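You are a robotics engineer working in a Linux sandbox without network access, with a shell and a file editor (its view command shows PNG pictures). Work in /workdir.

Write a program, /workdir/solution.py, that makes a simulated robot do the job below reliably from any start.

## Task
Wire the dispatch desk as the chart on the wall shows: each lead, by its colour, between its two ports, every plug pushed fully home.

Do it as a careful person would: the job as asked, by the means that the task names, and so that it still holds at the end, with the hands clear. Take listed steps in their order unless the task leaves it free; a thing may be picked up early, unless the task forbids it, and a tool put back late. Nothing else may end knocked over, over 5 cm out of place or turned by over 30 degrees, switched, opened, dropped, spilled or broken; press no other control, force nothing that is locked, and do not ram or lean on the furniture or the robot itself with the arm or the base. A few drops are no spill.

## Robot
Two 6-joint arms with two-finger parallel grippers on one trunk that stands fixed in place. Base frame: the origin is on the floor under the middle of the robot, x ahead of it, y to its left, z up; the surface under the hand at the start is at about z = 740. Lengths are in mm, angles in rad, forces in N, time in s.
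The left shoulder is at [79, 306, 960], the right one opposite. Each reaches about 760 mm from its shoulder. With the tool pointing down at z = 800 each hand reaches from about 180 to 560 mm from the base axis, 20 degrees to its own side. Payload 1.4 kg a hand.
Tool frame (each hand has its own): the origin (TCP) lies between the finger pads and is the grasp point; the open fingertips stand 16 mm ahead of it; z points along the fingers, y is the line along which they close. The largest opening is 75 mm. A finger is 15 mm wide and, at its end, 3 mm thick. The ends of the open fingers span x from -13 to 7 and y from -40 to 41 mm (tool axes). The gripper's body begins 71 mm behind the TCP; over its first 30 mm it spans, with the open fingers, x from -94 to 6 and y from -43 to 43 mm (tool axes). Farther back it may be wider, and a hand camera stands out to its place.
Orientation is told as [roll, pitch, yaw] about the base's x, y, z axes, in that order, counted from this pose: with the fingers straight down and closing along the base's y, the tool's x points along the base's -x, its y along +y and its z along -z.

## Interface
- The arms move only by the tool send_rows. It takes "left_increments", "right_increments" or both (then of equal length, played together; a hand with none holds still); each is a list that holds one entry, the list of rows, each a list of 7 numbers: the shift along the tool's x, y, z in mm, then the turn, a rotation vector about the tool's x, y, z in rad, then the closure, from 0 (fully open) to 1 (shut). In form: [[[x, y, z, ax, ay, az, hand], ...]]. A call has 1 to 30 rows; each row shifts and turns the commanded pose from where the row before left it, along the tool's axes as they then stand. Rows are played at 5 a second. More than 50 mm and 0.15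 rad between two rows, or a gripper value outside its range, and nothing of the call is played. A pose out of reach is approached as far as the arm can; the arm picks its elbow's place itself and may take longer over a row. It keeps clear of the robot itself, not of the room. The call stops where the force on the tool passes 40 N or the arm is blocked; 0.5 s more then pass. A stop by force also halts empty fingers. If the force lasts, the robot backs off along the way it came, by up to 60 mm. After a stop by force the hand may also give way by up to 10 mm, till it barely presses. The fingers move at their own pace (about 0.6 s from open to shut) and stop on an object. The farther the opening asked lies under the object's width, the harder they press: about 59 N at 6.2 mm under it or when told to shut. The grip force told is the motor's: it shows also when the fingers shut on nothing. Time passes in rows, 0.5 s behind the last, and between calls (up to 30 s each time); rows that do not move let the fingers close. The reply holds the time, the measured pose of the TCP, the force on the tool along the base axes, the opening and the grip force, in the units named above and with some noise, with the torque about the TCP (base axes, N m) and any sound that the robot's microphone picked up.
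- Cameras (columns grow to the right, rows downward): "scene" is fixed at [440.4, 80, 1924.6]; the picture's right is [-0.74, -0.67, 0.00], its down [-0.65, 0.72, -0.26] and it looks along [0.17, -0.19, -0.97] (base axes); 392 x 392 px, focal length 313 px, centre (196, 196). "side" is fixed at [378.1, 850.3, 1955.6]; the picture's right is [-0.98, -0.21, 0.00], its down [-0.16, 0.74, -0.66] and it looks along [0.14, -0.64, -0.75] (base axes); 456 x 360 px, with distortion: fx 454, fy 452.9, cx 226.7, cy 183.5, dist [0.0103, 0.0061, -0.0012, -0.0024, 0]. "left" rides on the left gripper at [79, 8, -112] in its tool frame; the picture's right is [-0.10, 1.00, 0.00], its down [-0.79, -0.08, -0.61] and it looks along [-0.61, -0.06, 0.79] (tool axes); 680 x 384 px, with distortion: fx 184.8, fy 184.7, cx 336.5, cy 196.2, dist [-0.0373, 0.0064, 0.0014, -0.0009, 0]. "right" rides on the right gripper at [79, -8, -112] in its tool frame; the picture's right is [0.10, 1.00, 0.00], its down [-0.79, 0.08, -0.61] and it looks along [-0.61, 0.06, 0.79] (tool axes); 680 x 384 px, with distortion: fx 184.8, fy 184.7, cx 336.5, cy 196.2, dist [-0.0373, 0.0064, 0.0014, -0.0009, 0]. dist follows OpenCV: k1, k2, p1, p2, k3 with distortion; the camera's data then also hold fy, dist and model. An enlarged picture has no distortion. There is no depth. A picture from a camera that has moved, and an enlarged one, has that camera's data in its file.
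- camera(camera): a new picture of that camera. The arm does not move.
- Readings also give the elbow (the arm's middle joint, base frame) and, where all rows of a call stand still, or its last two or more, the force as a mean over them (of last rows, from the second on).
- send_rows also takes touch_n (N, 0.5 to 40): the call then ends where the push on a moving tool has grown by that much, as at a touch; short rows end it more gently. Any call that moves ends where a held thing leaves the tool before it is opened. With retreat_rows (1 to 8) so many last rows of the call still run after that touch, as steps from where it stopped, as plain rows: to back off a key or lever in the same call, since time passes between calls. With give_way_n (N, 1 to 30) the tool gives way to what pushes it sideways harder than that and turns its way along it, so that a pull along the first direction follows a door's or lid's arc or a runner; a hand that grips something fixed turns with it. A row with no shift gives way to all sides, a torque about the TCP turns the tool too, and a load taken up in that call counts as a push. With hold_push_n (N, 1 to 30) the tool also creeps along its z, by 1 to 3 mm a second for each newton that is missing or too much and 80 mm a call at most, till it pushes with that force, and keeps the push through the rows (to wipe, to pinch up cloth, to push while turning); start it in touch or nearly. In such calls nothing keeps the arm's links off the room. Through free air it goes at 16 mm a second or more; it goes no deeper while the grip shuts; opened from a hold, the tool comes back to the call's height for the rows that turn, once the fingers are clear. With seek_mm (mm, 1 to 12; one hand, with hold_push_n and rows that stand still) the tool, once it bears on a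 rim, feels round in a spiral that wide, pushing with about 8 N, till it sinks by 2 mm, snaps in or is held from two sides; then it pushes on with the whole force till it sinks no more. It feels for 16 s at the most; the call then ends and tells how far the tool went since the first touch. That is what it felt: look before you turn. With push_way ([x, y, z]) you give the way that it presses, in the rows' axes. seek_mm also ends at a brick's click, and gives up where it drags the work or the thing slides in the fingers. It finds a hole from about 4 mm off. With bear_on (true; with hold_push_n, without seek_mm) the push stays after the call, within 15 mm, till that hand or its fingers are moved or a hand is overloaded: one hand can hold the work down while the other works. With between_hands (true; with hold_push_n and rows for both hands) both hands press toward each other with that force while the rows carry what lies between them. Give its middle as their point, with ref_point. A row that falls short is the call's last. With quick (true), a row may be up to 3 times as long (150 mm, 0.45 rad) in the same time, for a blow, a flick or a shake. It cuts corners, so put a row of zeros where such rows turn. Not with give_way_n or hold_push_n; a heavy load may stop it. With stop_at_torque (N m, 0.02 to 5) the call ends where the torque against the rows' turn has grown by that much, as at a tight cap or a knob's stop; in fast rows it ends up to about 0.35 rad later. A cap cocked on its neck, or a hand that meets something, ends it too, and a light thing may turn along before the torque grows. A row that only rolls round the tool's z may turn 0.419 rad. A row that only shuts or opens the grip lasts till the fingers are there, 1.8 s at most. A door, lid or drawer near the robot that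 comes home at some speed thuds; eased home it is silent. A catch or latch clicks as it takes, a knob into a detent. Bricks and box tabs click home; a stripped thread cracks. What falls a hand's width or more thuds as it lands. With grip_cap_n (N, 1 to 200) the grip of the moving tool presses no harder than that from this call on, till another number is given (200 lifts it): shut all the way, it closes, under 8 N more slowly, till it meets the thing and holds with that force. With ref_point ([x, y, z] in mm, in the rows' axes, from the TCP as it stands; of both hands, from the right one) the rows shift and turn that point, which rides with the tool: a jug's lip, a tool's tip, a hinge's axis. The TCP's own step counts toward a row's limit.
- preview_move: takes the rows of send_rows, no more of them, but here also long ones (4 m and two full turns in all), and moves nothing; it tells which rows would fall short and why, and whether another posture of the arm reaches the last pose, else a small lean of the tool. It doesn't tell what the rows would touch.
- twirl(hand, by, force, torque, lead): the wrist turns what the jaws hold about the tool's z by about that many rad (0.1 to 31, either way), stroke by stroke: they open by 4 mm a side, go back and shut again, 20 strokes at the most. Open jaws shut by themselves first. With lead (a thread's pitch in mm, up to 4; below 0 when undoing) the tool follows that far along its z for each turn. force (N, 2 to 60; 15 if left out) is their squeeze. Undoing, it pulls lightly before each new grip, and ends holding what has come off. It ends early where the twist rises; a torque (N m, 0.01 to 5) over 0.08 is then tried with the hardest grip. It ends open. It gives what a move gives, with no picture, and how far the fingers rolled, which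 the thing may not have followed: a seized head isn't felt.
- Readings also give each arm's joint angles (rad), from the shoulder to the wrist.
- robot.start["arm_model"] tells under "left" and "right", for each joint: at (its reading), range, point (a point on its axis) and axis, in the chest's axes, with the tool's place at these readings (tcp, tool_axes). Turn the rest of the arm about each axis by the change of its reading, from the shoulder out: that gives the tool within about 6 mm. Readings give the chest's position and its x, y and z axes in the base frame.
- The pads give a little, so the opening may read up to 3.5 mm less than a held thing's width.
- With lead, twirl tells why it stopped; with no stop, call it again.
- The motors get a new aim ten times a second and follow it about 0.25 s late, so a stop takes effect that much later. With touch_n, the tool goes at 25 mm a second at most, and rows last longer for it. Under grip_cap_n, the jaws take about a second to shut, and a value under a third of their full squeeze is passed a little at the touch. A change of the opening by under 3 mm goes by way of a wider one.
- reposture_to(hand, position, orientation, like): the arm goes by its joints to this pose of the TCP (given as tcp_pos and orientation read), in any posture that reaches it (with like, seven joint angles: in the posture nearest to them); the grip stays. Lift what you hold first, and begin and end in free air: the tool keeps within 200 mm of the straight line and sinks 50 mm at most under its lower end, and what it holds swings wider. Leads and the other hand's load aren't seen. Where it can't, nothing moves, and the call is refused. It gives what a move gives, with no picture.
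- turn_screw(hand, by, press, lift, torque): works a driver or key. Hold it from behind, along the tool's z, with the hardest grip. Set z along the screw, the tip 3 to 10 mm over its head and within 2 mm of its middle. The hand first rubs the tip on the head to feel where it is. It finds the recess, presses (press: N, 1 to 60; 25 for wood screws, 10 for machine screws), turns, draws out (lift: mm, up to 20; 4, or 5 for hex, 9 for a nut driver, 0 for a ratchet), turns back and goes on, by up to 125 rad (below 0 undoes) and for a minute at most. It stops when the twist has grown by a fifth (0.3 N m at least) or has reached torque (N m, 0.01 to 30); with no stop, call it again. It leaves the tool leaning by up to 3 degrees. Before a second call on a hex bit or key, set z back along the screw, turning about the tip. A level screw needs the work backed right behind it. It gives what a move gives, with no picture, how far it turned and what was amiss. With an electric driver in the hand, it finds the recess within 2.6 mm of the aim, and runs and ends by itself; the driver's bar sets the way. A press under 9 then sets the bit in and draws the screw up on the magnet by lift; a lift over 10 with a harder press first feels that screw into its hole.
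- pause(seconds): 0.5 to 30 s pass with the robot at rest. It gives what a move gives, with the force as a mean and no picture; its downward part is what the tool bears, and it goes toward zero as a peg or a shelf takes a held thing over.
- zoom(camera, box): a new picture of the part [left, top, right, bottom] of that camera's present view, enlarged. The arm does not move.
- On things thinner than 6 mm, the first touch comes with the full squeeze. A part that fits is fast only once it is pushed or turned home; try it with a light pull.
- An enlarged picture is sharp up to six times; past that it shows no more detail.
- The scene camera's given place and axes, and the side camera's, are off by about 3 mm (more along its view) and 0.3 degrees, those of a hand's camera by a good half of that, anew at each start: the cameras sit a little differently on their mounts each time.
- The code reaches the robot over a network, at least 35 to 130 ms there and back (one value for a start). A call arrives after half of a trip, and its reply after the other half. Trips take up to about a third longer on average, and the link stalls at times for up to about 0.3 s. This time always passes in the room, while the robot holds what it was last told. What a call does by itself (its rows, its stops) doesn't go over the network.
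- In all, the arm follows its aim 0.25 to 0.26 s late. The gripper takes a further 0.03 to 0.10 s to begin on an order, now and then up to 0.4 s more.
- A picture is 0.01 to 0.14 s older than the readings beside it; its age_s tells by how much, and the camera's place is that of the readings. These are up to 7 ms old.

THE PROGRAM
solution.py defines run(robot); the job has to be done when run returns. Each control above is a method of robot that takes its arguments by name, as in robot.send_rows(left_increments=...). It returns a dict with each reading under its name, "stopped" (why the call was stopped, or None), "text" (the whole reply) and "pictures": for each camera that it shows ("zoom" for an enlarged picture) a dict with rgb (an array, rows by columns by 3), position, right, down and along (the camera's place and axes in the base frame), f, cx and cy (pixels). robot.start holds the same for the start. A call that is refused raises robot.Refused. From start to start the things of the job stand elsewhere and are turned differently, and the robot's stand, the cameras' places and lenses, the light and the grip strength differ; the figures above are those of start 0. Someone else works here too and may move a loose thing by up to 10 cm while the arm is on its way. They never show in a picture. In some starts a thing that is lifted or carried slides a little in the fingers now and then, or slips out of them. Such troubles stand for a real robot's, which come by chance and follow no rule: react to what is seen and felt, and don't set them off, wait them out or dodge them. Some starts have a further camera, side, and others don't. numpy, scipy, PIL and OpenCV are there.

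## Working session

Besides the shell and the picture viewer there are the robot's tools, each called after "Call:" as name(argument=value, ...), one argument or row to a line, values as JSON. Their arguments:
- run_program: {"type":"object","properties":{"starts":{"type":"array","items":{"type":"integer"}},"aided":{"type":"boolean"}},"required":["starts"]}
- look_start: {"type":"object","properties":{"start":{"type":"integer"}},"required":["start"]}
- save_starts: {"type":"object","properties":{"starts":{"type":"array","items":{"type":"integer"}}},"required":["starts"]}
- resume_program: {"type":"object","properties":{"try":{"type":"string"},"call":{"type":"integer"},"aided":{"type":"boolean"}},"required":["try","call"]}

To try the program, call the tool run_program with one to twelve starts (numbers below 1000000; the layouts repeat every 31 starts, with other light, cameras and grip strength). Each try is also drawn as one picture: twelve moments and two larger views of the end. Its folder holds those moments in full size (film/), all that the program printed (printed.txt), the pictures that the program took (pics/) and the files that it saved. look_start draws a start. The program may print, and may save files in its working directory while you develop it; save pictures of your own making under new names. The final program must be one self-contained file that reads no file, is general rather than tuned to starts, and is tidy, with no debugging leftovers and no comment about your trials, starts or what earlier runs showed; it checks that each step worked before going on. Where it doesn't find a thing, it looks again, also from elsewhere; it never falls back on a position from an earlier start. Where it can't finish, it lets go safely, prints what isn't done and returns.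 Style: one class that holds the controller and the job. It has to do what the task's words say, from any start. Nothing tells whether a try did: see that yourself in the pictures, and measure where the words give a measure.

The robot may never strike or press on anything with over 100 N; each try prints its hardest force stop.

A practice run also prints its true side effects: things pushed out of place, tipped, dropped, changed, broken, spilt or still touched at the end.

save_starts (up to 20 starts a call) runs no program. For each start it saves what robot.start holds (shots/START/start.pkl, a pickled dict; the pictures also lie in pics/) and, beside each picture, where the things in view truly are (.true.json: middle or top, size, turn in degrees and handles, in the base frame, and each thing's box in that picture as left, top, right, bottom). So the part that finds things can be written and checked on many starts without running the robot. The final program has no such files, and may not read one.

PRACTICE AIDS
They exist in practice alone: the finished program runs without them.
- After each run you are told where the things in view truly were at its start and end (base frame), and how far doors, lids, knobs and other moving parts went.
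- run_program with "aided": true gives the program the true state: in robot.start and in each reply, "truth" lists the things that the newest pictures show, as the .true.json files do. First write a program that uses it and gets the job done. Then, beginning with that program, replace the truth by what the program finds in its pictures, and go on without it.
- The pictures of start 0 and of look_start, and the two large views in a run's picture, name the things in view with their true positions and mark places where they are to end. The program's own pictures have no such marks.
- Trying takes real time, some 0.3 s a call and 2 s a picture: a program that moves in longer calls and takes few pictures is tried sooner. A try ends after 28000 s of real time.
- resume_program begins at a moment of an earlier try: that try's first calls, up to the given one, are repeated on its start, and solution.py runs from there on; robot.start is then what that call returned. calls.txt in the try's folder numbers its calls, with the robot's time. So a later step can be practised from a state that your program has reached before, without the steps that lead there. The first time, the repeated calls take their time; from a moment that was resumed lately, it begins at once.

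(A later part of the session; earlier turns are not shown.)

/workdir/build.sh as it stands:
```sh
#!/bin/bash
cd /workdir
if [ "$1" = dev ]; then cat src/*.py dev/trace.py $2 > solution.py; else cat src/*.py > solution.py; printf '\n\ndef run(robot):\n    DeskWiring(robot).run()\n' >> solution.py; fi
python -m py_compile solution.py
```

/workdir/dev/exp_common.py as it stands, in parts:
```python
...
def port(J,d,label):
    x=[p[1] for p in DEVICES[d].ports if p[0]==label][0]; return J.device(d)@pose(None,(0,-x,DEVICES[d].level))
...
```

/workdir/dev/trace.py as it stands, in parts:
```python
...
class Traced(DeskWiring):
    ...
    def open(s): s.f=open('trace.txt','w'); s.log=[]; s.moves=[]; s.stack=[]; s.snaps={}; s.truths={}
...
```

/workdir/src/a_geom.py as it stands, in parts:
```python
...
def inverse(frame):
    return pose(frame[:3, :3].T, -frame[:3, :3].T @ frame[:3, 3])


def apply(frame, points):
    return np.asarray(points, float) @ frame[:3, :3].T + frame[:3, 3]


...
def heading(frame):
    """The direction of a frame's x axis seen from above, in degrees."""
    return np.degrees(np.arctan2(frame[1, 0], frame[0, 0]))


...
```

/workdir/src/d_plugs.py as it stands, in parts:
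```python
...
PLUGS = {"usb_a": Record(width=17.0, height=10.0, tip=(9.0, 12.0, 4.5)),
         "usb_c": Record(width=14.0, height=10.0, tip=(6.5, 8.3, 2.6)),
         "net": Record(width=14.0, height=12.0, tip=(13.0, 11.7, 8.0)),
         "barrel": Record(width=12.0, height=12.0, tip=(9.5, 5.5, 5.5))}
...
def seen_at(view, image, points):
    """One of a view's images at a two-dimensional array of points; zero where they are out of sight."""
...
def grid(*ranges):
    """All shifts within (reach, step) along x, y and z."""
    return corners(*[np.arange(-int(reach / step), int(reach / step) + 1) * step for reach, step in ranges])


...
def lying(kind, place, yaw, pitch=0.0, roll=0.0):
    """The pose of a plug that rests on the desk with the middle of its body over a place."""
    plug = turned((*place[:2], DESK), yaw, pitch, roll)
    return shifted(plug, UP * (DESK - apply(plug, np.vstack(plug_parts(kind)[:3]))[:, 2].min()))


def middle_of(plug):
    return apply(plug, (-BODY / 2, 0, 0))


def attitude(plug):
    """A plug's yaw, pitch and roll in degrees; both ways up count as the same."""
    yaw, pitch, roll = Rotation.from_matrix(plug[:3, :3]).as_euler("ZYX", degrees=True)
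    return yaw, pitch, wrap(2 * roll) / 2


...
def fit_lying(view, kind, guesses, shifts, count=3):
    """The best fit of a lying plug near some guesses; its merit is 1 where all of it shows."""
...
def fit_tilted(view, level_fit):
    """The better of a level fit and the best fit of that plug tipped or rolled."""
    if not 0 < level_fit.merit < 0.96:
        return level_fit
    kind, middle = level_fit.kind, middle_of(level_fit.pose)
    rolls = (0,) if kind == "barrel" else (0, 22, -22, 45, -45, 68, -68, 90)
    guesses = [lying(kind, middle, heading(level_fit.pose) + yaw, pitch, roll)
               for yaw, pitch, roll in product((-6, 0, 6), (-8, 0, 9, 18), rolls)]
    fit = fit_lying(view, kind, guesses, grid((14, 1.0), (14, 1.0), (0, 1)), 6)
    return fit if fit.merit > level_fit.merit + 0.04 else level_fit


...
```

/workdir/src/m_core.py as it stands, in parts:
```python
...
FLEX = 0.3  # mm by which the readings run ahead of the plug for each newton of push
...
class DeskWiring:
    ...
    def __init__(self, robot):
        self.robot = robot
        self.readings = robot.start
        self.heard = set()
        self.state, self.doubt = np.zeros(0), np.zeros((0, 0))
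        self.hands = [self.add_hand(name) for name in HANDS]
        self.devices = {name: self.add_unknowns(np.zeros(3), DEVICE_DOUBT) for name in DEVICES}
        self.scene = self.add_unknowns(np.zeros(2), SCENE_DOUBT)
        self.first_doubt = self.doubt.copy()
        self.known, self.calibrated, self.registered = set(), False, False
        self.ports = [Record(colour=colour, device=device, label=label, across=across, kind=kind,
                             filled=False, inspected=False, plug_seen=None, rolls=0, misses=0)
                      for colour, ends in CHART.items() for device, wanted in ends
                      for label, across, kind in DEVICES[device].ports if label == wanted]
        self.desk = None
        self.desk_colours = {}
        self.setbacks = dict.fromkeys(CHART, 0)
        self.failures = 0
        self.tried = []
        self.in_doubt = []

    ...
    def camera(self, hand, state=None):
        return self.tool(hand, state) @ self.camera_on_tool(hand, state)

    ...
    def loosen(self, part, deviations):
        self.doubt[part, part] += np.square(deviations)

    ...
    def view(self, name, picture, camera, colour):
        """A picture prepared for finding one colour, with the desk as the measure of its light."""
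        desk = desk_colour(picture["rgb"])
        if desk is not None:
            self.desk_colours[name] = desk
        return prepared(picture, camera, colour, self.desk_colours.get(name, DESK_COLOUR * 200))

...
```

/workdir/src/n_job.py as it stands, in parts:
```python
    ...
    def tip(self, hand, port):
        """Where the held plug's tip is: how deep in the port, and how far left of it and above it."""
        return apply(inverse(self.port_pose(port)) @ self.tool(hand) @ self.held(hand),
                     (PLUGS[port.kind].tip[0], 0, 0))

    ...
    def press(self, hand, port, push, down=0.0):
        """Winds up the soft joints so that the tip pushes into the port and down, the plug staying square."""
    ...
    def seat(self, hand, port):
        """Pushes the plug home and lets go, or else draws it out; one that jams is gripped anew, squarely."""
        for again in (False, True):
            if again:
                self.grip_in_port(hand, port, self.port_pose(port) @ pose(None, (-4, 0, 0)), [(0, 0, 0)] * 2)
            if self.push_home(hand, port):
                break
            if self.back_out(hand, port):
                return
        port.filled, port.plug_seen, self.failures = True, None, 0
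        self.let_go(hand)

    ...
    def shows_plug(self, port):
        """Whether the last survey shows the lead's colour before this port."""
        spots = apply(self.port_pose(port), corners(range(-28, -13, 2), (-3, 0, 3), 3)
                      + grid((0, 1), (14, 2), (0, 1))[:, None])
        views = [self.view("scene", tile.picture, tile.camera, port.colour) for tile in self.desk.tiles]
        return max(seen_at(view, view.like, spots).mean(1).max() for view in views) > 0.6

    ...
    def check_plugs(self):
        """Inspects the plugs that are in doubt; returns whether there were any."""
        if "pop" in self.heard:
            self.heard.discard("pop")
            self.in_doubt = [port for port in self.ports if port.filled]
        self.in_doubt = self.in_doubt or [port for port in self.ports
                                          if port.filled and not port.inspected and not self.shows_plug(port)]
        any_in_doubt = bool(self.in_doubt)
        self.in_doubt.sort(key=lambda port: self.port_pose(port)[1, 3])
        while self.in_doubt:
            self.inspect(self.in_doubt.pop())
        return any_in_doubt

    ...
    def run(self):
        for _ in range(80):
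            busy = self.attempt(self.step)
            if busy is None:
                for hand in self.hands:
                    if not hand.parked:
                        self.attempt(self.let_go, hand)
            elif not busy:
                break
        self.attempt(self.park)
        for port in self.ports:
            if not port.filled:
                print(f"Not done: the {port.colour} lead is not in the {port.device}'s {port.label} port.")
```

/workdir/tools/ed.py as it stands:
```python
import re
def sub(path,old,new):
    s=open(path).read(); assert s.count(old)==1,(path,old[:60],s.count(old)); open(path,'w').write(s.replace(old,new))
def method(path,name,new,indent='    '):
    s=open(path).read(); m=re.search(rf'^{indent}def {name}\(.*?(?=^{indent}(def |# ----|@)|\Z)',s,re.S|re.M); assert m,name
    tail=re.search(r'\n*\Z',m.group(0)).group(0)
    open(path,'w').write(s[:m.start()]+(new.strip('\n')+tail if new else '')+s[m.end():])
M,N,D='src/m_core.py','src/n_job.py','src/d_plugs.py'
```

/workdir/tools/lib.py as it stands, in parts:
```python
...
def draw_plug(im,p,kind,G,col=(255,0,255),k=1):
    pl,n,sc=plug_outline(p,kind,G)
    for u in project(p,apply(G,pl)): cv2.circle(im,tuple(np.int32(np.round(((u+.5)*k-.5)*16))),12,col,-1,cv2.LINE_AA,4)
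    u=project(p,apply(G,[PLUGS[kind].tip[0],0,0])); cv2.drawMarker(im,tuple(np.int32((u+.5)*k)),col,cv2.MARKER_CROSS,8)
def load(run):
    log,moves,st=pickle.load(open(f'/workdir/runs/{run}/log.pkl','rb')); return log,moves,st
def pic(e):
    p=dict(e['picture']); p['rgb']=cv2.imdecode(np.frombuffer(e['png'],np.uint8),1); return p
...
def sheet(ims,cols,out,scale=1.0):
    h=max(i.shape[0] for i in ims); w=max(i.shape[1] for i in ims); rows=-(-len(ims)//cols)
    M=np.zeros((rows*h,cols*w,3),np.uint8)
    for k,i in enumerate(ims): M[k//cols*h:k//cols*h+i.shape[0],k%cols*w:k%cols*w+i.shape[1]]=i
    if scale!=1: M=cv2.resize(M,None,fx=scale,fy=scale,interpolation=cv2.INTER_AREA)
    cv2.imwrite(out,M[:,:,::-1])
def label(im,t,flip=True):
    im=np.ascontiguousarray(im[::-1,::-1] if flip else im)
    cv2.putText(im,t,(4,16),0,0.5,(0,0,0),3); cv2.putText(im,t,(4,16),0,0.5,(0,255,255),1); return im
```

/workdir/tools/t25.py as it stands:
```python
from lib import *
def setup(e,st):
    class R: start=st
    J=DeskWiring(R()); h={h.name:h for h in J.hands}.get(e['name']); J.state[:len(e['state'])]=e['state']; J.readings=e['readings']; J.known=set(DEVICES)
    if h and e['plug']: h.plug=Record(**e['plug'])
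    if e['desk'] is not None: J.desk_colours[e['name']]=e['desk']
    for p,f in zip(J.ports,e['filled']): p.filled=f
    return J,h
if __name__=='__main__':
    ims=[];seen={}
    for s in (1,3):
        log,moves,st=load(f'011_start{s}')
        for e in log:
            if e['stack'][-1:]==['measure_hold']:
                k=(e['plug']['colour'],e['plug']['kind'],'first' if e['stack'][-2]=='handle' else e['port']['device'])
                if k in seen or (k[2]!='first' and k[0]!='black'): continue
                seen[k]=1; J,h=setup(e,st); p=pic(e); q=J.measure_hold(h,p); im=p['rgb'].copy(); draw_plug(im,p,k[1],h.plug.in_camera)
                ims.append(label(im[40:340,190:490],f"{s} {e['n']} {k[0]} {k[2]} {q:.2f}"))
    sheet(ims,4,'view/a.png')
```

```bash
cd /workdir && awk -F'[][ ]' '$2>=366 && $2<=432' runs/018_start11/trace.txt | sed 's/  */ /g' | cut -c1-190
```

```text
[370 589] track -> ['printer'] 
[370 589] look_at_port -> True [-9.1 0.4 1.9] [472.2 272.9 -0.7] TRUE [433.0, 246.0, 782.0] yaw -1.0 tilt 90 dev [557.0, 274.0] 0.0 
[370 589] measure_hold -> 1.86 [25.9 0.3 -9.6 0. 4.2 0.7] 
[372 592] aim -> [0. 0. 0.4] [-4.2 0.6 0.9] [-1.0, 0.0, 0.2] TRUE [437.0, 246.0, 781.0] yaw -1.0 tilt 90 
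[376 596] feed -> [ 4.6 0.3 -0.3] [-5.7, 0.0, 5.4] TRUE [446.0, 245.0, 780.0] yaw -1.0 tilt 89 dev [557.0, 274.0] 0.0 
[377 597] press -> F 5.0 [ 5.8 -0.3 1. ] [-0.2 -0.2 0.2] [-2.1, -0.2, -1.6] TRUE [446.0, 245.0, 780.0] yaw -1.0 tilt 90 dev [557.0, 274.0] 0.0 
[378 598] press -> F 8.0 [6. 0.6 0.7] [-0.2 -0.2 0.3] [-6.5, 0.6, 1.1] TRUE [446.0, 245.0, 780.0] yaw -1.0 tilt 90 dev [557.0, 274.0] 0.0 
[379 599] press -> F 11.0 [6.7 0.9 0.5] [-0. -0.3 0.3] [-8.3, -0.1, 3.5] TRUE [447.0, 245.0, 780.0] yaw -1.0 tilt 90 dev [557.0, 274.0] 0.0 
[380 600] press -> F 13.0 [7.7 1. 0.6] [-0.2 -0.5 0.1] [-9.9, 0.6, 5.1] TRUE [448.0, 246.0, 780.0] yaw -1.0 tilt 90 dev [557.0, 274.0] 0.0 
[381 601] press -> F 0.0 [ 6.3 -0.1 -0.1] [-0.2 -0.1 -0. ] [-1.1, 0.1, 1.5] TRUE [448.0, 246.0, 780.0] yaw -1.0 tilt 90 dev [557.0, 274.0] 0.0 
[381 601] push_home -> False 
[382 602] press -> F -2.0 [ 5.9 -1.1 -0.1] [-0.2 0.1 -0.2] [0.0, -0.4, 0.1] TRUE [448.0, 246.0, 780.0] yaw -1.0 tilt 90 dev [557.0, 274.0] 0.0 
[383 603] press -> F -3.5 [ 5.5 -1.5 -0.3] [ 0.1 -0.1 0. ] [3.4, 0.7, -2.6] TRUE [448.0, 245.0, 780.0] yaw -1.0 tilt 90 dev [557.0, 274.0] 0.0 
[384 604] press -> F -5.0 [ 5.3 -1.7 -0.6] [ 0.1 0. -0. ] [4.5, 0.1, 0.1] TRUE [448.0, 245.0, 780.0] yaw -1.0 tilt 90 dev [557.0, 274.0] 0.0 
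[385 604] press -> F -6.5 [ 5.1 -1.7 -0.4] [ 0.1 0. -0. ] [5.7, -0.7, -2.4] TRUE [448.0, 245.0, 780.0] yaw -1.0 tilt 90 dev [557.0, 274.0] 0.0 
[386 605] press -> F -8.0 [ 5.1 -1.3 -0.5] [0.2 0. 0. ] [1.2, 1.3, -1.0] TRUE [448.0, 245.0, 780.0] yaw -1.0 tilt 90 dev [557.0, 274.0] 0.0 
[387 606] press -> F 0.0 [ 5.9 -0.1 -0.3] [ 0.1 -0.1 0.2] [-2.3, -0.1, 0.5] TRUE [448.0, 245.0, 780.0] yaw -1.0 tilt 90 dev [557.0, 274.0] 0.0 
[387 606] back_out -> False 
[388 608] grip -> 24.0 24.5 z 30.6 [0.3, 1.0, 0.4] 
[391 611] grip -> 0.0 10.6 z 35.4 [1.3, -1.7, 0.1] 
[392 612] press -> F 5.0 [8.3 0.4 2.1] [-0.1 -0.4 0.2] [-4.2, 0.2, -0.2] TRUE [447.0, 245.0, 780.0] yaw 0.0 tilt 90 dev [557.0, 274.0] 0.0 
[393 613] press -> F 8.0 [8.4 0.8 1.8] [-0.1 -0.3 0.2] [-8.0, -0.1, 2.8] TRUE [447.0, 245.0, 780.0] yaw 0.0 tilt 90 dev [557.0, 274.0] 0.0 
[394 614] press -> F 11.0 [8.8 0.9 1.8] [-0.1 -0.4 0.2] [-10.6, 0.0, 5.1] TRUE [448.0, 245.0, 780.0] yaw 0.0 tilt 90 dev [557.0, 274.0] 0.0 
[395 615] press -> F 13.0 [9.4 1. 1.7] [-0.1 -0.4 0.2] [-14.3, 0.5, 6.8] TRUE [448.0, 245.0, 780.0] yaw 0.0 tilt 91 dev [557.0, 274.0] 0.0 
[396 616] press -> F 0.0 [ 7.4 -0.7 0.8] [-0.2 0.3 -0.2] [-0.3, -0.2, 1.8] TRUE [448.0, 245.0, 780.0] yaw -1.0 tilt 90 dev [557.0, 274.0] 0.0 
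[396 616] push_home -> False 
[397 617] press -> F -2.0 [ 7.2 -1.3 0.8] [-0.2 0.3 -0.3] [1.5, 0.1, 0.4] TRUE [448.0, 245.0, 780.0] yaw -1.0 tilt 90 dev [557.0, 274.0] 0.0 
[398 618] press -> F -3.5 [ 7. -1.8 0.8] [-0.2 0. -0.3] [3.3, -0.7, -0.1] TRUE [448.0, 245.0, 780.0] yaw -1.0 tilt 91 dev [557.0, 274.0] 0.0 
[399 618] press -> F -5.0 [ 6.7 -2.1 0.8] [-0.2 0. -0.3] [6.3, -1.3, 0.1] TRUE [448.0, 245.0, 780.0] yaw 0.0 tilt 91 dev [557.0, 274.0] 0.0 
[400 619] press -> F -6.5 [ 5.6 -2.3 0.7] [ 0. 0.2 -0.4] [4.6, 0.4, 0.3] TRUE [447.0, 245.0, 780.0] yaw 0.0 tilt 91 dev [557.0, 274.0] 0.0 
[401 620] press -> F -8.0 [-18.9 -0.3 -12.3] [ 0.5 5. -0.6] [-3.5, 0.7, 1.0] TRUE [422.0, 247.0, 769.0] yaw -2.0 tilt 86 dev [557.0, 274.0] 0.0 
[402 622] back_out -> True 
[403 622] measure_hold -> 1.7 [ 25.9 0. -13.4 0. -0.7 0.7] 
[405 624] track -> ['printer', 'power'] 
[405 624] look_at_port -> True [-47.2 -30.9 21.8] [471.9 272.6 -0.6] TRUE [393.0, 216.0, 802.0] yaw -1.0 tilt 90 dev [557.0, 274.0] 0.0 
[412 632] track -> ['printer'] 
[412 632] look_at_port -> True [-8.1 0.1 2.8] [471.8 272.7 -0.6] TRUE [432.0, 246.0, 783.0] yaw -1.0 tilt 90 dev [557.0, 274.0] 0.0 
[412 632] measure_hold -> 2.02 [ 25.9 0. -13.1 0. -1.3 0.7] 
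[419 640] track -> ['printer'] 
[419 640] look_at_port -> True [-8.8 -0. 4. ] [471.9 272.8 -0.6] TRUE [432.0, 246.0, 784.0] yaw -1.0 tilt 89 dev [557.0, 274.0] 0.0 
[419 640] measure_hold -> 2.03 [ 25.9 0. -13.1 0. -1.3 0.7] 
[421 643] aim -> [0. 0. 1.] [-4.4 0.3 1.7] [-1.6, -0.2, -0.3] TRUE [436.0, 246.0, 782.0] yaw -1.0 tilt 89 cpu 1.5
[425 647] feed -> [ 4.4 0.4 -0.6] [-4.5, -0.8, 2.1] TRUE [445.0, 245.0, 781.0] yaw -1.0 tilt 89 dev [557.0, 274.0] 0.0 
[426 648] press -> F 5.0 [6.3 0.6 0.7] [ 0.2 -0.1 0.2] [-3.6, 0.6, -2.7] TRUE [445.0, 245.0, 780.0] yaw -1.0 tilt 89 dev [557.0, 274.0] 0.0 
[427 649] press -> F 8.0 [7.3 0.8 0.3] [ 0.1 -0.4 0.3] [-6.0, 0.7, 0.9] TRUE [446.0, 245.0, 780.0] yaw -1.0 tilt 89 dev [557.0, 274.0] 0.0 
[428 650] press -> F 11.0 [8.7 0.9 0.1] [-0. -0.6 0.4] [-8.5, 0.6, 4.7] TRUE [448.0, 245.0, 780.0] yaw -1.0 tilt 90 dev [557.0, 274.0] 0.0 
[429 650] press -> F 13.0 [10.8 0.7 0.1] [-0. -0.7 0.4] [-9.3, 0.5, 3.3] TRUE [450.0, 245.0, 780.0] yaw -1.0 tilt 90 dev [557.0, 274.0] 0.0 
[430 652] ! ['heard: snap']
[430 652] press -> F 15.0 [13.9 1. 0.1] [-0.2 -0.8 0.3] [-13.9, 0.3, 6.1] TRUE [452.0, 245.0, 780.0] yaw -1.0 tilt 90 dev [557.0, 274.0] 0.0 
[431 652] press -> F 0.0 [11.6 -1. -0.6] [-0.3 -0.3 0.1] [1.3, -0.2, -0.7] TRUE [452.0, 245.0, 780.0] yaw -1.0 tilt 90 dev [557.0, 274.0] 0.0 
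[431 652] push_home -> True 
[432 654] grip -> 22.6 22.6 z 36.9 [-0.9, 0.3, 0.7] 
```

```bash
cd /workdir && python - <<'E'
exec(open('tools/ed.py').read())
method(N,'push_home','''
    def push_home(self, hand, port, entered):
        """Pushes ever harder, and also down so that the device stays put; returns whether it snapped.

        The push ends early where the tip slides off, the device gives way or the tip has not entered.
        """
        self.heard.discard("snap")
        depths = [self.tip(hand, port)[0]]
        for push in (5, 8, 11, 13, 15, 17, 19, 21):
            played = self.press(hand, port, push, 1.1 * (push - 5))
            depth, left, up = self.tip(hand, port)
            depths.append(depth)
            if ("snap" in self.heard or not played or abs(left) > 8 or up < -6.5
                    or depth - depths[0] - FLEX * (push - 3) > PLUGS[port.kind].tip[0] + 2
                    or (push >= 13 and not entered and depth - depths[1] < 0.15 * (push - 5))):
                break
        self.press(hand, port, 0.0)
        self.loosen(self.devices[port.device], (2, 1.5, 1))
        return "snap" in self.heard
''')
sub(N,'''            if self.push_home(hand, port):
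                break
''','''            port.snapped = self.push_home(hand, port, again)
            if port.snapped:
                break
''')
sub(N,'''        self.in_doubt = self.in_doubt or [port for port in self.ports
                                          if port.filled and not port.inspected and not self.shows_plug(port)]
''','''        self.in_doubt = self.in_doubt or [port for port in self.ports if port.filled and not port.inspected
                                          and not (port.snapped and self.shows_plug(port))]
''')
sub(N,'''            if not port.filled:
                print(f"Not done: the {port.colour} lead is not in the {port.device}'s {port.label} port.")''','''            if not (port.filled and port.snapped):
                print(f"Not done: the {port.colour} lead has not snapped into the {port.device}'s {port.label} port.")''')
sub(M,'filled=False, inspected=False,','filled=False, snapped=False, inspected=False,')
E
cat tools/hv.py; python tools/hv.py 018_start11:567 018_start11:569 018_start11:595 018_start11:680
```

```text
# hv.py RUN:n ... : first hover picture at or after call n, with the fit
from t25 import *
ims=[]
for a in sys.argv[1:]:
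    run,n=a.split(':'); log,moves,st=load(run); e=[e for e in log if e['n']>=int(n) and e['stack'][-1]=='look_at_lying'][0]
    J,h=setup(e,st); p=pic(e); J.close_view=lambda *a:p; col=e['port']['colour']
    f=J.look_at_lying(h,col,{q.kind for q in J.open_ports(col)},e['guess']); im=p['rgb'].copy(); draw_plug(im,p,f.kind,inverse(J.camera(h))@f.pose)
    ims.append(label(im[:,90:590],f"{run[9:]}:{e['n']} m{f.merit:.2f} {np.round(attitude(f.pose))}"))
sheet(ims,4,'view/a.png',float(os.environ.get('S',0.75)))
```

View /workdir/view/a.png

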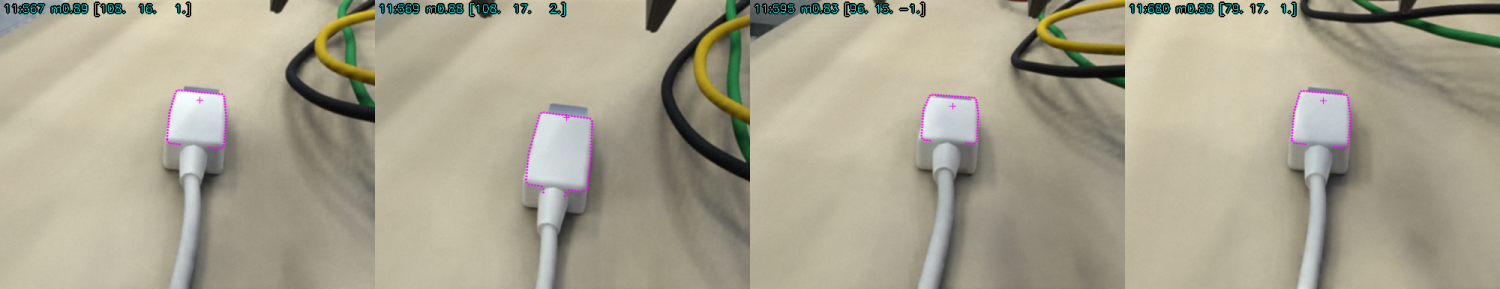

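```bash
cd /workdir && cat tools/t25.py; cat > tools/t60.py <<'E'
from t25 import *
ims=[]
for a in sys.argv[1:]:
    run,n=a.split(':'); log,moves,st=load(run); e=[e for e in log if e['n']>=int(n) and e['stack'][-1]=='look_at_lying'][0]
    J,h=setup(e,st); p=pic(e); col=e['port']['colour']; g=e['guess']; kind=e['port']['kind']
    v=J.view(h.name,p,J.camera(h),col)
    f=fit_lying(v,kind,[lying(kind,middle_of(g),heading(g)+y) for y in range(-24,25,6)],grid((26,1.3),(26,1.3),(0,1)))
    t=fit_tilted(v,f)
    im=np.uint8(np.dstack([v.like]*3)*255).copy(); draw_plug(im,p,kind,inverse(J.camera(h))@f.pose)
    pts=apply(f.pose,[[(-28.2,6,-1),(-28.2,-6,-1),(-14,0,5),(-45,15,-5)]]); print(np.round(seen_at(v,v.balanced,pts)[0]*100).tolist())
    ims.append(label(im[:,90:590],f"m{f.merit:.2f} q{f.quality:.2f} {np.round(attitude(f.pose))} t{t.merit:.2f} q{t.quality:.2f}"))
sheet(ims,4,'view/a.png',0.75)
E
python tools/t60.py 018_start11:567 018_start11:569 018_start11:595 018_start11:680
```

```text
from lib import *
def setup(e,st):
    class R: start=st
    J=DeskWiring(R()); h={h.name:h for h in J.hands}.get(e['name']); J.state[:len(e['state'])]=e['state']; J.readings=e['readings']; J.known=set(DEVICES)
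    if h and e['plug']: h.plug=Record(**e['plug'])
    if e['desk'] is not None: J.desk_colours[e['name']]=e['desk']
    for p,f in zip(J.ports,e['filled']): p.filled=f
    return J,h
if __name__=='__main__':
    ims=[];seen={}
    for s in (1,3):
        log,moves,st=load(f'011_start{s}')
        for e in log:
            if e['stack'][-1:]==['measure_hold']:
                k=(e['plug']['colour'],e['plug']['kind'],'first' if e['stack'][-2]=='handle' else e['port']['device'])
                if k in seen or (k[2]!='first' and k[0]!='black'): continue
                seen[k]=1; J,h=setup(e,st); p=pic(e); q=J.measure_hold(h,p); im=p['rgb'].copy(); draw_plug(im,p,k[1],h.plug.in_camera)
                ims.append(label(im[40:340,190:490],f"{s} {e['n']} {k[0]} {k[2]} {q:.2f}"))
    sheet(ims,4,'view/a.png')
[[68.0, 63.0, 58.0], [47.0, 44.0, 44.0], [105.0, 104.0, 104.0], [97.0, 90.0, 79.0]]
[[70.0, 66.0, 60.0], [52.0, 49.0, 49.0], [103.0, 102.0, 103.0], [98.0, 91.0, 80.0]]
[[72.0, 68.0, 62.0], [51.0, 48.0, 46.0], [104.0, 103.0, 103.0], [95.0, 88.0, 77.0]]
[[70.0, 66.0, 59.0], [49.0, 47.0, 45.0], [99.0, 99.0, 99.0], [95.0, 88.0, 76.0]]
```

View /workdir/view/a.png

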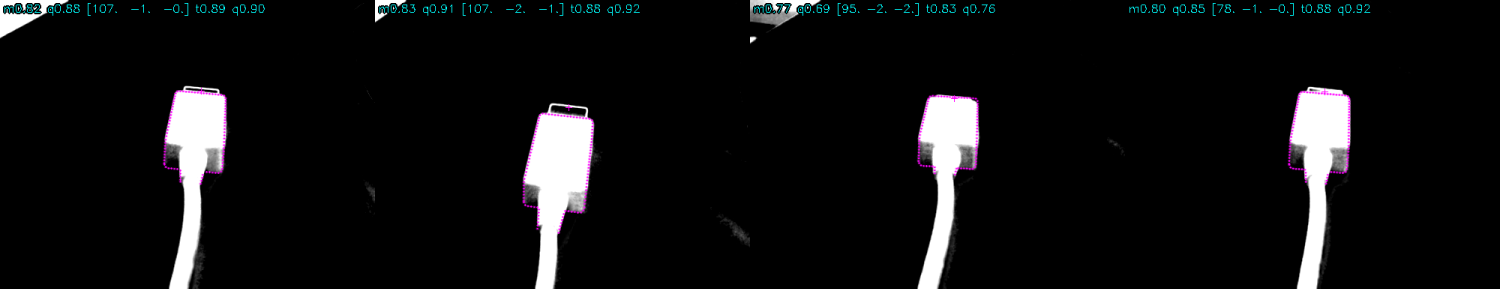

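```bash
cd /workdir && ls runs; cat > tools/t61.py <<'E'
from t25 import *
for run in sys.argv[1:]:
  log,moves,st=load(run)
  for e in log:
    if e['stack'][-1]!='look_at_lying': continue
    J,h=setup(e,st); p=pic(e); col=e['port']['colour']; g=e['guess']; kind=e['port']['kind']
    v=J.view(h.name,p,J.camera(h),col)
    f=fit_lying(v,kind,[lying(kind,middle_of(g),heading(g)+y) for y in range(-24,25,6)],grid((26,1.3),(26,1.3),(0,1)))
    t=fit_tilted(v,f)
    T=min([x for x in e['truth'] if x['name']==col+' plug'],key=lambda x:np.linalg.norm(x['centre']-middle_of(f.pose)),default=None)
    if T and (t is not f or abs(T['tilt']-90)>6): print(run,e['n'],col,kind,f"m{f.merit:.2f} q{getattr(f,'quality',0):.2f} {np.round(attitude(f.pose))} t{t.merit:.2f} q{getattr(t,'quality',0):.2f} {np.round(attitude(t.pose))} true pitch {90-T['tilt']} z {T['centre'][2]}")
E
export OMP_NUM_THREADS=1; (python tools/t61.py 018_start8 018_start9 018_start10 018_start11 > /tmp/a.txt &  python tools/t61.py 016_start4 016_start5 016_start6 016_start7 > /tmp/b.txt; wait); cat /tmp/a.txt /tmp/b.txt
```

```text
003_start0
004_start0
005_start0
006_start0
007_start0
008_start1
008_start2
008_start3
008_start4
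008_start5
008_start6
009_start5
010_start1
010_start2
011_start0
011_start1
011_start2
011_start3
012_start3
013_start0
013_start1
013_start2
013_start3
014_start4
014_start5
014_start6
014_start7
015_start4
015_start7
016_start4
016_start5
016_start6
016_start7
017_start5
017_start7
018_start10
018_start11
018_start8
018_start9
018_start9 135 black barrel m0.80 q0.98 [93. -3. -4.] t0.85 q0.85 [95. 13. -3.] true pitch 0 z 746.0
018_start9 365 red barrel m0.83 q0.78 [70. -2. -2.] t0.88 q0.82 [68. 23. -6.] true pitch 0 z 746.0
018_start9 447 red barrel m0.76 q0.84 [-89.  -3.   1.] t0.82 q0.82 [-91.  11.   5.] true pitch 0 z 746.0
018_start11 567 white usb_a m0.82 q0.88 [107.  -1.  -0.] t0.89 q0.90 [108.  16.   1.] true pitch 0 z 745.0
018_start11 569 white usb_a m0.83 q0.91 [107.  -2.  -1.] t0.88 q0.92 [108.  17.   2.] true pitch 0 z 745.0
018_start11 595 white usb_a m0.77 q0.69 [95. -2. -2.] t0.83 q0.76 [96. 15. -1.] true pitch 0 z 745.0
018_start11 680 white usb_a m0.80 q0.85 [78. -1. -0.] t0.88 q0.92 [79. 17.  1.] true pitch 0 z 745.0
016_start4 116 black barrel m0.78 q0.99 [90. -2. -2.] t0.82 q0.83 [90.  7.  2.] true pitch 0 z 746.0
016_start4 319 white usb_a m0.45 q0.60 [118.  -1.   0.] t0.61 q0.62 [119.  13.   0.] true pitch 2 z 745.0
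016_start4 321 white usb_a m0.74 q0.66 [118.  11.   1.] t0.93 q0.86 [119.  19.   2.] true pitch 2 z 745.0
016_start4 375 red barrel m0.91 q0.76 [82. 22. -5.] t0.99 q0.97 [82. 23.  5.] true pitch 25 z 752.0
016_start4 377 red barrel m0.90 q0.71 [82. 21.  2.] t0.99 q0.97 [82. 24. -2.] true pitch 25 z 752.0
016_start5 569 white usb_a m0.84 q0.88 [116.  -0.  -0.] t0.89 q0.85 [118.  16.   1.] true pitch 0 z 745.0
016_start6 95 black barrel m0.72 q0.93 [103.  -4.  -4.] t0.76 q0.86 [103.  19.  -0.] true pitch 0 z 746.0
016_start6 161 red barrel m0.66 q0.74 [94. -6. -5.] t0.71 q0.48 [101.  18.  -2.] true pitch 0 z 746.0
016_start6 459 red barrel m0.73 q0.64 [-76.  -3.  -1.] t0.81 q0.62 [-75.  17.  -2.] true pitch 0 z 746.0
016_start7 484 white usb_a m0.79 q0.81 [117.   1.   0.] t0.84 q0.84 [122.  19.   3.] true pitch 2 z 745.0
```

```bash
cd /workdir && python - <<'E'
exec(open('tools/ed.py').read())
sub(D,"    return fit if fit.merit > level_fit.merit + 0.04 else level_fit","    return fit if fit.merit > level_fit.merit + 0.04 + 0.005 * abs(attitude(fit.pose)[1]) else level_fit")
E
./build.sh dev && cp -r src old/src019
```

```text
(no output)
```

Call:
run_program(
  starts=[12,13,14,15,16,17,18,19],
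  aided=true,
)

```text
start 12: the program ran to its end; ended at 836 s after 559 calls; force stops 0; side effects: none; picture: runs/019_start12/film.png
truly, at the start (base frame, mm): white lead middle [294.0, -108.0, 743.0]; white plug middle [302.0, 37.0, 745.0], turned -3.0 degrees; white plug middle [285.0, -252.0, 745.0], turned 175.0 degrees; red lead middle [278.0, -12.0, 743.0]; red plug middle [276.0, 164.0, 746.0], turned 1.0 degrees; red plug middle [280.0, -188.0, 746.0], turned 180.0 degrees; yellow lead middle [480.0, -106.0, 744.0]; yellow plug middle [490.0, 41.0, 746.0], turned -2.0 degrees; yellow plug middle [461.0, -253.0, 747.0], turned 171.0 degrees; black lead middle [361.0, 8.0, 743.0]; black plug middle [314.0, 188.0, 746.0], turned 15.0 degrees; black plug middle [407.0, -172.0, 746.0], turned -165.0 degrees; green lead middle [467.0, -95.0, 742.0]; green plug middle [457.0, 154.0, 745.0], turned 2.0 degrees; green plug middle [478.0, -345.0, 745.0], turned -177.0 degrees; brown order box left front ear middle [326.0, -443.0, 741.0], turned to -0.0 degrees (shut 90.0, open 0.0)
truly, at the end (base frame, mm): white lead middle [435.0, -166.0, 773.0]; white plug middle [505.0, -114.0, 780.0], turned -90.0 degrees; white plug middle [518.0, -219.0, 780.0], turned -92.0 degrees; red lead middle [421.0, 215.0, 760.0]; red plug middle [522.0, 249.0, 779.0], turned -85.0 degrees; red plug middle [505.0, 170.0, 779.0], turned -90.0 degrees; yellow lead middle [426.0, 47.0, 770.0]; yellow plug middle [507.0, 80.0, 780.0], turned -90.0 degrees; yellow plug middle [507.0, 15.0, 780.0], turned -90.0 degrees; black lead middle [412.0, 51.0, 761.0]; black plug middle [506.0, 125.0, 780.0], turned -88.0 degrees; black plug middle [506.0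, -28.0, 780.0], turned -90.0 degrees; green lead middle [430.0, 119.0, 757.0]; green plug middle [515.0, 309.0, 780.0], turned -84.0 degrees; green plug middle [505.0, -71.0, 780.0], turned -90.0 degrees; brown order box left front ear middle [326.0, -443.0, 741.0], turned to -0.0 degrees (shut 90.0, open 0.0)
truly, parts that move: brown order box left front ear turns from 90 (shut) to 0 (open) degrees: -0 at the start, -0 to -0 on the way, -0 at the end; brown order box left inner wall turns from 90 (shut) to 0 (open) degrees: -0 at the start, -0 to -0 on the way, -0 at the end

start 13: the program ran to its end; ended at 1306 s after 795 calls; force stops 0; side effects: none; picture: runs/019_start13/film.png
truly, at the start (base frame, mm): white lead middle [303.0, 3.0, 743.0]; white plug middle [293.0, 148.0, 745.0], turned 4.0 degrees; white plug middle [314.0, -141.0, 745.0], turned -176.0 degrees; red lead middle [331.0, -35.0, 743.0]; red plug middle [328.0, 141.0, 746.0], turned 1.0 degrees; red plug middle [336.0, -211.0, 746.0], turned -179.0 degrees; yellow lead middle [376.0, -10.0, 743.0]; yellow plug middle [376.0, 138.0, 746.0], turned 0.0 degrees; yellow plug middle [376.0, -157.0, 746.0], turned -180.0 degrees; black lead middle [432.0, -73.0, 744.0]; black plug middle [486.0, 105.0, 746.0], turned -14.0 degrees; black plug middle [395.0, -254.0, 746.0], turned 177.0 degrees; green lead middle [453.0, -60.0, 742.0]; green plug middle [441.0, 187.0, 745.0], turned -2.0 degrees; green plug middle [465.0, -309.0, 745.0], turned -177.0 degrees; brown order box left inner wall middle [395.0, -330.0, 741.0], turned to -0.0 degrees (shut 90.0, open 0.0)
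truly, at the end (base frame, mm): white lead middle [413.0, -101.0, 774.0]; white plug middle [498.0, -48.0, 780.0], turned -95.0 degrees; white plug middle [475.0, -170.0, 780.0], turned -90.0 degrees; red lead middle [450.0, 225.0, 765.0]; red plug middle [498.0, 295.0, 780.0], turned 86.0 degrees; red plug middle [505.0, 220.0, 781.0], turned -85.0 degrees; yellow lead middle [441.0, 138.0, 770.0]; yellow plug middle [507.0, 131.0, 780.0], turned -91.0 degrees; yellow plug middle [511.0, 82.0, 780.0], turned -97.0 degrees; black lead middle [436.0, 175.0, 765.0]; black plug middle [484.0, 211.0, 747.0], turned -114.0 degrees; black plug middle [503.0, 40.0, 780.0], turned -98.0 degrees; green lead middle [410.0, 180.0, 756.0]; green plug middle [498.0, 355.0, 780.0], turned -89.0 degrees; green plug middle [502.0, -4.0, 780.0], turned -96.0 degrees; small computer middle [593.0, 9.0, 776.0], turned -95.0 degrees
truly, parts that move: brown order box left inner wall turns from 90 (shut) to 0 (open) degrees: -0 at the start, -0 to -0 on the way, -0 at the end; brown order box front wall turns from 90 (shut) to 0 (open) degrees: 0 at the start, 0 to 0 on the way, 0 at the end; brown order box left front ear turns from 90 (shut) to 0 (open) degrees: -0 at the start, -0 to -0 on the way, -0 at the end
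Setback: the green plug has slid in the fingers.
Setback: the fingers did not close on the red plug.
Setback: the red plug does not lie as it was seen.
Setback: the red plug does not lie as it was seen.
Setback: the black plug does not lie as it was seen.
Setback: the black plug does not lie as it was seen.
Setback: the black plug does not lie as it was seen.
Setback: the black plug does not lie as it was seen.
Setback: the black plug does not lie as it was seen.
time cap

start 14: the program ran to its end; ended at 1118 s after 743 calls; force stops 0; side effects: none; picture: runs/019_start14/film.png
truly, at the start (base frame, mm): white lead middle [263.0, -178.0, 743.0]; white plug middle [261.0, -32.0, 745.0], turned 1.0 degrees; white plug middle [265.0, -322.0, 745.0], turned -179.0 degrees; red lead middle [294.0, -160.0, 743.0]; red plug middle [295.0, 16.0, 746.0], turned 0.0 degrees; red plug middle [295.0, -336.0, 746.0], turned -180.0 degrees; yellow lead middle [326.0, -160.0, 743.0]; yellow plug middle [326.0, -13.0, 746.0], turned 1.0 degrees; yellow plug middle [326.0, -307.0, 746.0], turned 180.0 degrees; black lead middle [345.0, -146.0, 745.0]; black plug middle [332.0, 25.0, 746.0], turned 24.0 degrees; black plug middle [244.0, -277.0, 746.0], turned 118.0 degrees; green lead middle [356.0, -154.0, 742.0]; green plug middle [363.0, 94.0, 745.0], turned -5.0 degrees; green plug middle [360.0, -404.0, 745.0], turned 177.0 degrees; postal scale middle [513.0, -327.0, 780.0], turned -97.0 degrees
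truly, at the end (base frame, mm): white lead middle [362.0, -251.0, 771.0]; white plug middle [455.0, -215.0, 780.0], turned -89.0 degrees; white plug middle [417.0, -316.0, 780.0], turned -97.0 degrees; red lead middle [368.0, 114.0, 762.0]; red plug middle [466.0, 147.0, 780.0], turned -88.0 degrees; red plug middle [456.0, 70.0, 780.0], turned -90.0 degrees; yellow lead middle [377.0, -52.0, 768.0]; yellow plug middle [457.0, -20.0, 780.0], turned -89.0 degrees; yellow plug middle [457.0, -85.0, 780.0], turned -90.0 degrees; black lead middle [394.0, -40.0, 783.0]; black plug middle [455.0, 26.0, 779.0], turned -92.0 degrees; black plug middle [456.0, -128.0, 780.0], turned -90.0 degrees; green lead middle [380.0, 19.0, 757.0]; green plug middle [463.0, 208.0, 780.0], turned -88.0 degrees; green plug middle [455.0, -172.0, 780.0], turned -90.0 degrees; brown order box left front ear middle [276.0, -543.0, 741.0], turned to -0.0 degrees (shut 90.0, open 0.0)
truly, parts that move: brown order box left front ear turns from 90 (shut) to 0 (open) degrees: -0 at the start, -0 to -0 on the way, -0 at the end; brown order box left inner wall turns from 90 (shut) to 0 (open) degrees: -0 at the start, -0 to -0 on the way, -0 at the end
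Setback: the yellow plug did not go into the power.

start 15: the program ran to its end; ended at 1251 s after 821 calls; force stops 0; side effects: none; picture: runs/019_start15/film.png
truly, at the start (base frame, mm): white lead middle [292.0, -49.0, 743.0]; white plug middle [281.0, 96.0, 745.0], turned 4.0 degrees; white plug middle [303.0, -193.0, 745.0], turned -176.0 degrees; red lead middle [344.0, -73.0, 743.0]; red plug middle [344.0, 102.0, 746.0], turned 0.0 degrees; red plug middle [346.0, -249.0, 746.0], turned -180.0 degrees; yellow lead middle [376.0, -60.0, 743.0]; yellow plug middle [376.0, 88.0, 746.0], turned 0.0 degrees; yellow plug middle [376.0, -207.0, 746.0], turned -180.0 degrees; black lead middle [436.0, 21.0, 743.0]; black plug middle [451.0, 206.0, 746.0], turned -5.0 degrees; black plug middle [420.0, -164.0, 746.0], turned 175.0 degrees; green lead middle [467.0, -108.0, 743.0]; green plug middle [492.0, 137.0, 746.0], turned -15.0 degrees; green plug middle [474.0, -358.0, 745.0], turned -177.0 degrees; brown order box left inner wall middle [395.0, -380.0, 741.0], turned to -0.0 degrees (shut 90.0, open 0.0)
truly, at the end (base frame, mm): white lead middle [432.0, -163.0, 772.0]; white plug middle [505.0, -115.0, 780.0], turned -89.0 degrees; white plug middle [511.0, -220.0, 780.0], turned -94.0 degrees; red lead middle [403.0, 187.0, 761.0]; red plug middle [484.0, 230.0, 780.0], turned -77.0 degrees; red plug middle [506.0, 170.0, 779.0], turned -89.0 degrees; yellow lead middle [426.0, 46.0, 769.0]; yellow plug middle [507.0, 80.0, 780.0], turned -91.0 degrees; yellow plug middle [507.0, 14.0, 780.0], turned -88.0 degrees; black lead middle [415.0, 41.0, 764.0]; black plug middle [504.0, 125.0, 780.0], turned -103.0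 degrees; black plug middle [506.0, -28.0, 780.0], turned -90.0 degrees; green lead middle [397.0, 101.0, 755.0]; green plug middle [469.0, 288.0, 780.0], turned -76.0 degrees; green plug middle [505.0, -71.0, 780.0], turned -90.0 degrees; brown order box left front ear middle [326.0, -443.0, 741.0], turned to -0.0 degrees (shut 90.0, open 0.0)
truly, parts that move: brown order box left inner wall turns from 90 (shut) to 0 (open) degrees: -0 at the start, -0 to -0 on the way, -0 at the end; brown order box left front ear turns from 90 (shut) to 0 (open) degrees: -0 at the start, -0 to -0 on the way, -0 at the end

start 16: the program ran to its end; ended at 1182 s after 781 calls; force stops 0; side effects: none; picture: runs/019_start16/film.png
truly, at the start (base frame, mm): white lead middle [446.0, -51.0, 743.0]; white plug middle [400.0, 86.0, 745.0], turned 17.0 degrees; white plug middle [488.0, -189.0, 745.0], turned -167.0 degrees; red lead middle [471.0, -197.0, 745.0]; red plug middle [455.0, -22.0, 747.0], turned 3.0 degrees; red plug middle [480.0, -371.0, 746.0], turned -179.0 degrees; yellow lead middle [377.0, -157.0, 743.0]; yellow plug middle [377.0, -10.0, 746.0], turned 0.0 degrees; yellow plug middle [378.0, -305.0, 746.0], turned -180.0 degrees; black lead middle [408.0, -160.0, 743.0]; black plug middle [407.0, 26.0, 746.0], turned 1.0 degrees; black plug middle [407.0, -346.0, 746.0], turned 180.0 degrees; green lead middle [450.0, -56.0, 744.0]; green plug middle [417.0, 191.0, 745.0], turned 6.0 degrees; green plug middle [493.0, -302.0, 746.0], turned -166.0 degrees; postal scale middle [594.0, -322.0, 780.0], turned -90.0 degrees
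truly, at the end (base frame, mm): white lead middle [428.0, -261.0, 768.0]; white plug middle [506.0, -215.0, 780.0], turned -90.0 degrees; white plug middle [499.0, -322.0, 780.0], turned -89.0 degrees; red lead middle [419.0, 89.0, 762.0]; red plug middle [499.0, 142.0, 780.0], turned -87.0 degrees; red plug middle [505.0, 71.0, 780.0], turned -93.0 degrees; yellow lead middle [427.0, -57.0, 771.0]; yellow plug middle [507.0, -20.0, 780.0], turned -90.0 degrees; yellow plug middle [507.0, -86.0, 780.0], turned -88.0 degrees; black lead middle [413.0, -51.0, 762.0]; black plug middle [505.0, 25.0, 781.0], turned -90.0 degrees; black plug middle [506.0, -129.0, 780.0], turned -90.0 degrees; green lead middle [417.0, 4.0, 762.0]; green plug middle [497.0, 203.0, 780.0], turned -88.0 degrees; green plug middle [505.0, -172.0, 780.0], turned -89.0 degrees; brown order box left front ear middle [326.0, -543.0, 741.0], turned to -0.0 degrees (shut 90.0, open 0.0)
truly, parts that move: brown order box left front ear turns from 90 (shut) to 0 (open) degrees: -0 at the start, -0 to -0 on the way, -0 at the end; brown order box left inner wall turns from 90 (shut) to 0 (open) degrees: -0 at the start, -0 to -0 on the way, -0 at the end
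Setback: the white plug does not lie as it was seen.
Setback: the fingers did not close on the white plug.

start 17: the program ran to its end; ended at 844 s after 533 calls; force stops 0; side effects: none; picture: runs/019_start17/film.png
truly, at the start (base frame, mm): white lead middle [233.0, -15.0, 743.0]; white plug middle [237.0, 130.0, 745.0], turned -2.0 degrees; white plug middle [229.0, -160.0, 745.0], turned 178.0 degrees; red lead middle [287.0, 93.0, 743.0]; red plug middle [292.0, 268.0, 746.0], turned -2.0 degrees; red plug middle [283.0, -83.0, 746.0], turned 178.0 degrees; yellow lead middle [326.0, -10.0, 743.0]; yellow plug middle [326.0, 137.0, 746.0], turned 0.0 degrees; yellow plug middle [326.0, -157.0, 746.0], turned 180.0 degrees; black lead middle [408.0, -8.0, 743.0]; black plug middle [407.0, 178.0, 746.0], turned 0.0 degrees; black plug middle [407.0, -193.0, 746.0], turned -180.0 degrees; green lead middle [364.0, 129.0, 742.0]; green plug middle [350.0, 378.0, 745.0], turned 3.0 degrees; green plug middle [378.0, -121.0, 745.0], turned -177.0 degrees; postal scale middle [565.0, -169.0, 780.0], turned -92.0 degrees
truly, at the end (base frame, mm): white lead middle [386.0, -112.0, 772.0]; white plug middle [456.0, -65.0, 780.0], turned -90.0 degrees; white plug middle [470.0, -165.0, 780.0], turned -92.0 degrees; red lead middle [351.0, 252.0, 763.0]; red plug middle [434.0, 296.0, 780.0], turned -84.0 degrees; red plug middle [456.0, 220.0, 779.0], turned -90.0 degrees; yellow lead middle [376.0, 98.0, 773.0]; yellow plug middle [457.0, 130.0, 780.0], turned -91.0 degrees; yellow plug middle [457.0, 64.0, 780.0], turned -89.0 degrees; black lead middle [362.0, 100.0, 761.0]; black plug middle [456.0, 175.0, 780.0], turned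 -90.0 degrees; black plug middle [456.0, 21.0, 780.0], turned -88.0 degrees; green lead middle [356.0, 161.0, 764.0]; green plug middle [426.0, 355.0, 780.0], turned -83.0 degrees; green plug middle [455.0, -21.0, 780.0], turned -91.0 degrees; brown order box front wall middle [274.0, -488.0, 741.0], turned to 0.0 degrees (shut 90.0, open 0.0)
truly, parts that move: brown order box front wall turns from 90 (shut) to 0 (open) degrees: 0 at the start, 0 to 0 on the way, 0 at the end; brown order box left inner wall turns from 90 (shut) to 0 (open) degrees: -0 at the start, -0 to -0 on the way, -0 at the end; brown order box left front ear turns from 90 (shut) to 0 (open) degrees: -0 at the start, -0 to -0 on the way, -0 at the end
Setback: something lies under the fingers.

start 18: the program ran to its end; ended at 882 s after 604 calls; force stops 0; side effects: none; picture: runs/019_start18/film.png
truly, at the start (base frame, mm): white lead middle [244.0, -50.0, 743.0]; white plug middle [248.0, 96.0, 745.0], turned 0.0 degrees; white plug middle [230.0, -193.0, 745.0], turned 173.0 degrees; red lead middle [284.0, 46.0, 743.0]; red plug middle [269.0, 221.0, 746.0], turned 5.0 degrees; red plug middle [296.0, -130.0, 746.0], turned -176.0 degrees; yellow lead middle [412.0, 27.0, 743.0]; yellow plug middle [417.0, 174.0, 746.0], turned -2.0 degrees; yellow plug middle [407.0, -121.0, 746.0], turned 178.0 degrees; black lead middle [342.0, 13.0, 743.0]; black plug middle [342.0, 199.0, 746.0], turned 0.0 degrees; black plug middle [340.0, -172.0, 746.0], turned 180.0 degrees; green lead middle [371.0, 20.0, 742.0]; green plug middle [353.0, 268.0, 745.0], turned 4.0 degrees; green plug middle [390.0, -230.0, 745.0], turned -176.0 degrees; postal scale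 middle [517.0, -170.0, 780.0], turned -92.0 degrees
truly, at the end (base frame, mm): white lead middle [363.0, -104.0, 772.0]; white plug middle [455.0, -64.0, 780.0], turned -91.0 degrees; white plug middle [421.0, -167.0, 780.0], turned -91.0 degrees; red lead middle [353.0, 244.0, 763.0]; red plug middle [437.0, 291.0, 780.0], turned -76.0 degrees; red plug middle [456.0, 220.0, 780.0], turned -90.0 degrees; yellow lead middle [376.0, 94.0, 769.0]; yellow plug middle [457.0, 130.0, 780.0], turned -91.0 degrees; yellow plug middle [457.0, 64.0, 780.0], turned -88.0 degrees; black lead middle [363.0, 101.0, 761.0]; black plug middle [456.0, 175.0, 780.0], turned -90.0 degrees; black plug middle [456.0, 21.0, 780.0], turned -90.0 degrees; green lead middle [350.0, 155.0, 761.0]; green plug middle [421.0, 349.0, 780.0], turned -76.0 degrees; green plug middle [455.0, -21.0, 780.0], turned -90.0 degrees; brown order box front wall middle [274.0, -488.0, 741.0], turned to 0.0 degrees (shut 90.0, open 0.0)
truly, parts that move: brown order box front wall turns from 90 (shut) to 0 (open) degrees: 0 at the start, 0 to 0 on the way, 0 at the end; brown order box left inner wall turns from 90 (shut) to 0 (open) degrees: -0 at the start, -0 to -0 on the way, -0 at the end; brown order box left front ear turns from 90 (shut) to 0 (open) degrees: -0 at the start, -0 to -0 on the way, -0 at the end

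start 19: the program ran to its end; ended at 856 s after 564 calls; force stops 0; side effects: none; picture: runs/019_start19/film.png
truly, at the start (base frame, mm): white lead middle [284.0, 62.0, 743.0]; white plug middle [281.0, 208.0, 745.0], turned 1.0 degrees; white plug middle [287.0, -82.0, 745.0], turned -179.0 degrees; red lead middle [331.0, 27.0, 743.0]; red plug middle [333.0, 203.0, 746.0], turned 0.0 degrees; red plug middle [330.0, -149.0, 746.0], turned 180.0 degrees; yellow lead middle [377.0, 30.0, 743.0]; yellow plug middle [375.0, 178.0, 746.0], turned 1.0 degrees; yellow plug middle [379.0, -117.0, 746.0], turned -179.0 degrees; black lead middle [408.0, -10.0, 743.0]; black plug middle [407.0, 176.0, 746.0], turned 0.0 degrees; black plug middle [407.0, -196.0, 746.0], turned 180.0 degrees; green lead middle [439.0, -11.0, 742.0]; green plug middle [439.0, 238.0, 745.0], turned 0.0 degrees; green plug middle [439.0, -262.0, 745.0], turned 180.0 degrees; brown order box left inner wall middle [395.0, -330.0, 741.0], turned to -0.0 degrees (shut 90.0, open 0.0)
truly, at the end (base frame, mm): white lead middle [417.0, -104.0, 772.0]; white plug middle [505.0, -65.0, 780.0], turned -90.0 degrees; white plug middle [478.0, -169.0, 780.0], turned -97.0 degrees; red lead middle [404.0, 242.0, 763.0]; red plug middle [488.0, 290.0, 780.0], turned -75.0 degrees; red plug middle [506.0, 220.0, 780.0], turned -90.0 degrees; yellow lead middle [426.0, 97.0, 770.0]; yellow plug middle [507.0, 130.0, 780.0], turned -90.0 degrees; yellow plug middle [507.0, 64.0, 780.0], turned -89.0 degrees; black lead middle [415.0, 96.0, 760.0]; black plug middle [506.0, 175.0, 780.0], turned -90.0 degrees; black plug middle [506.0, 22.0, 780.0], turned -90.0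 degrees; green lead middle [400.0, 155.0, 758.0]; green plug middle [470.0, 347.0, 780.0], turned -74.0 degrees; green plug middle [506.0, -21.0, 780.0], turned -90.0 degrees; brown order box front wall middle [324.0, -488.0, 741.0], turned to 0.0 degrees (shut 90.0, open 0.0)
truly, parts that move: brown order box left inner wall turns from 90 (shut) to 0 (open) degrees: -0 at the start, -0 to -0 on the way, -0 at the end; brown order box front wall turns from 90 (shut) to 0 (open) degrees: 0 at the start, 0 to 0 on the way, 0 at the end; brown order box left front ear turns from 90 (shut) to 0 (open) degrees: -0 at the start, -0 to -0 on the way, -0 at the end
```

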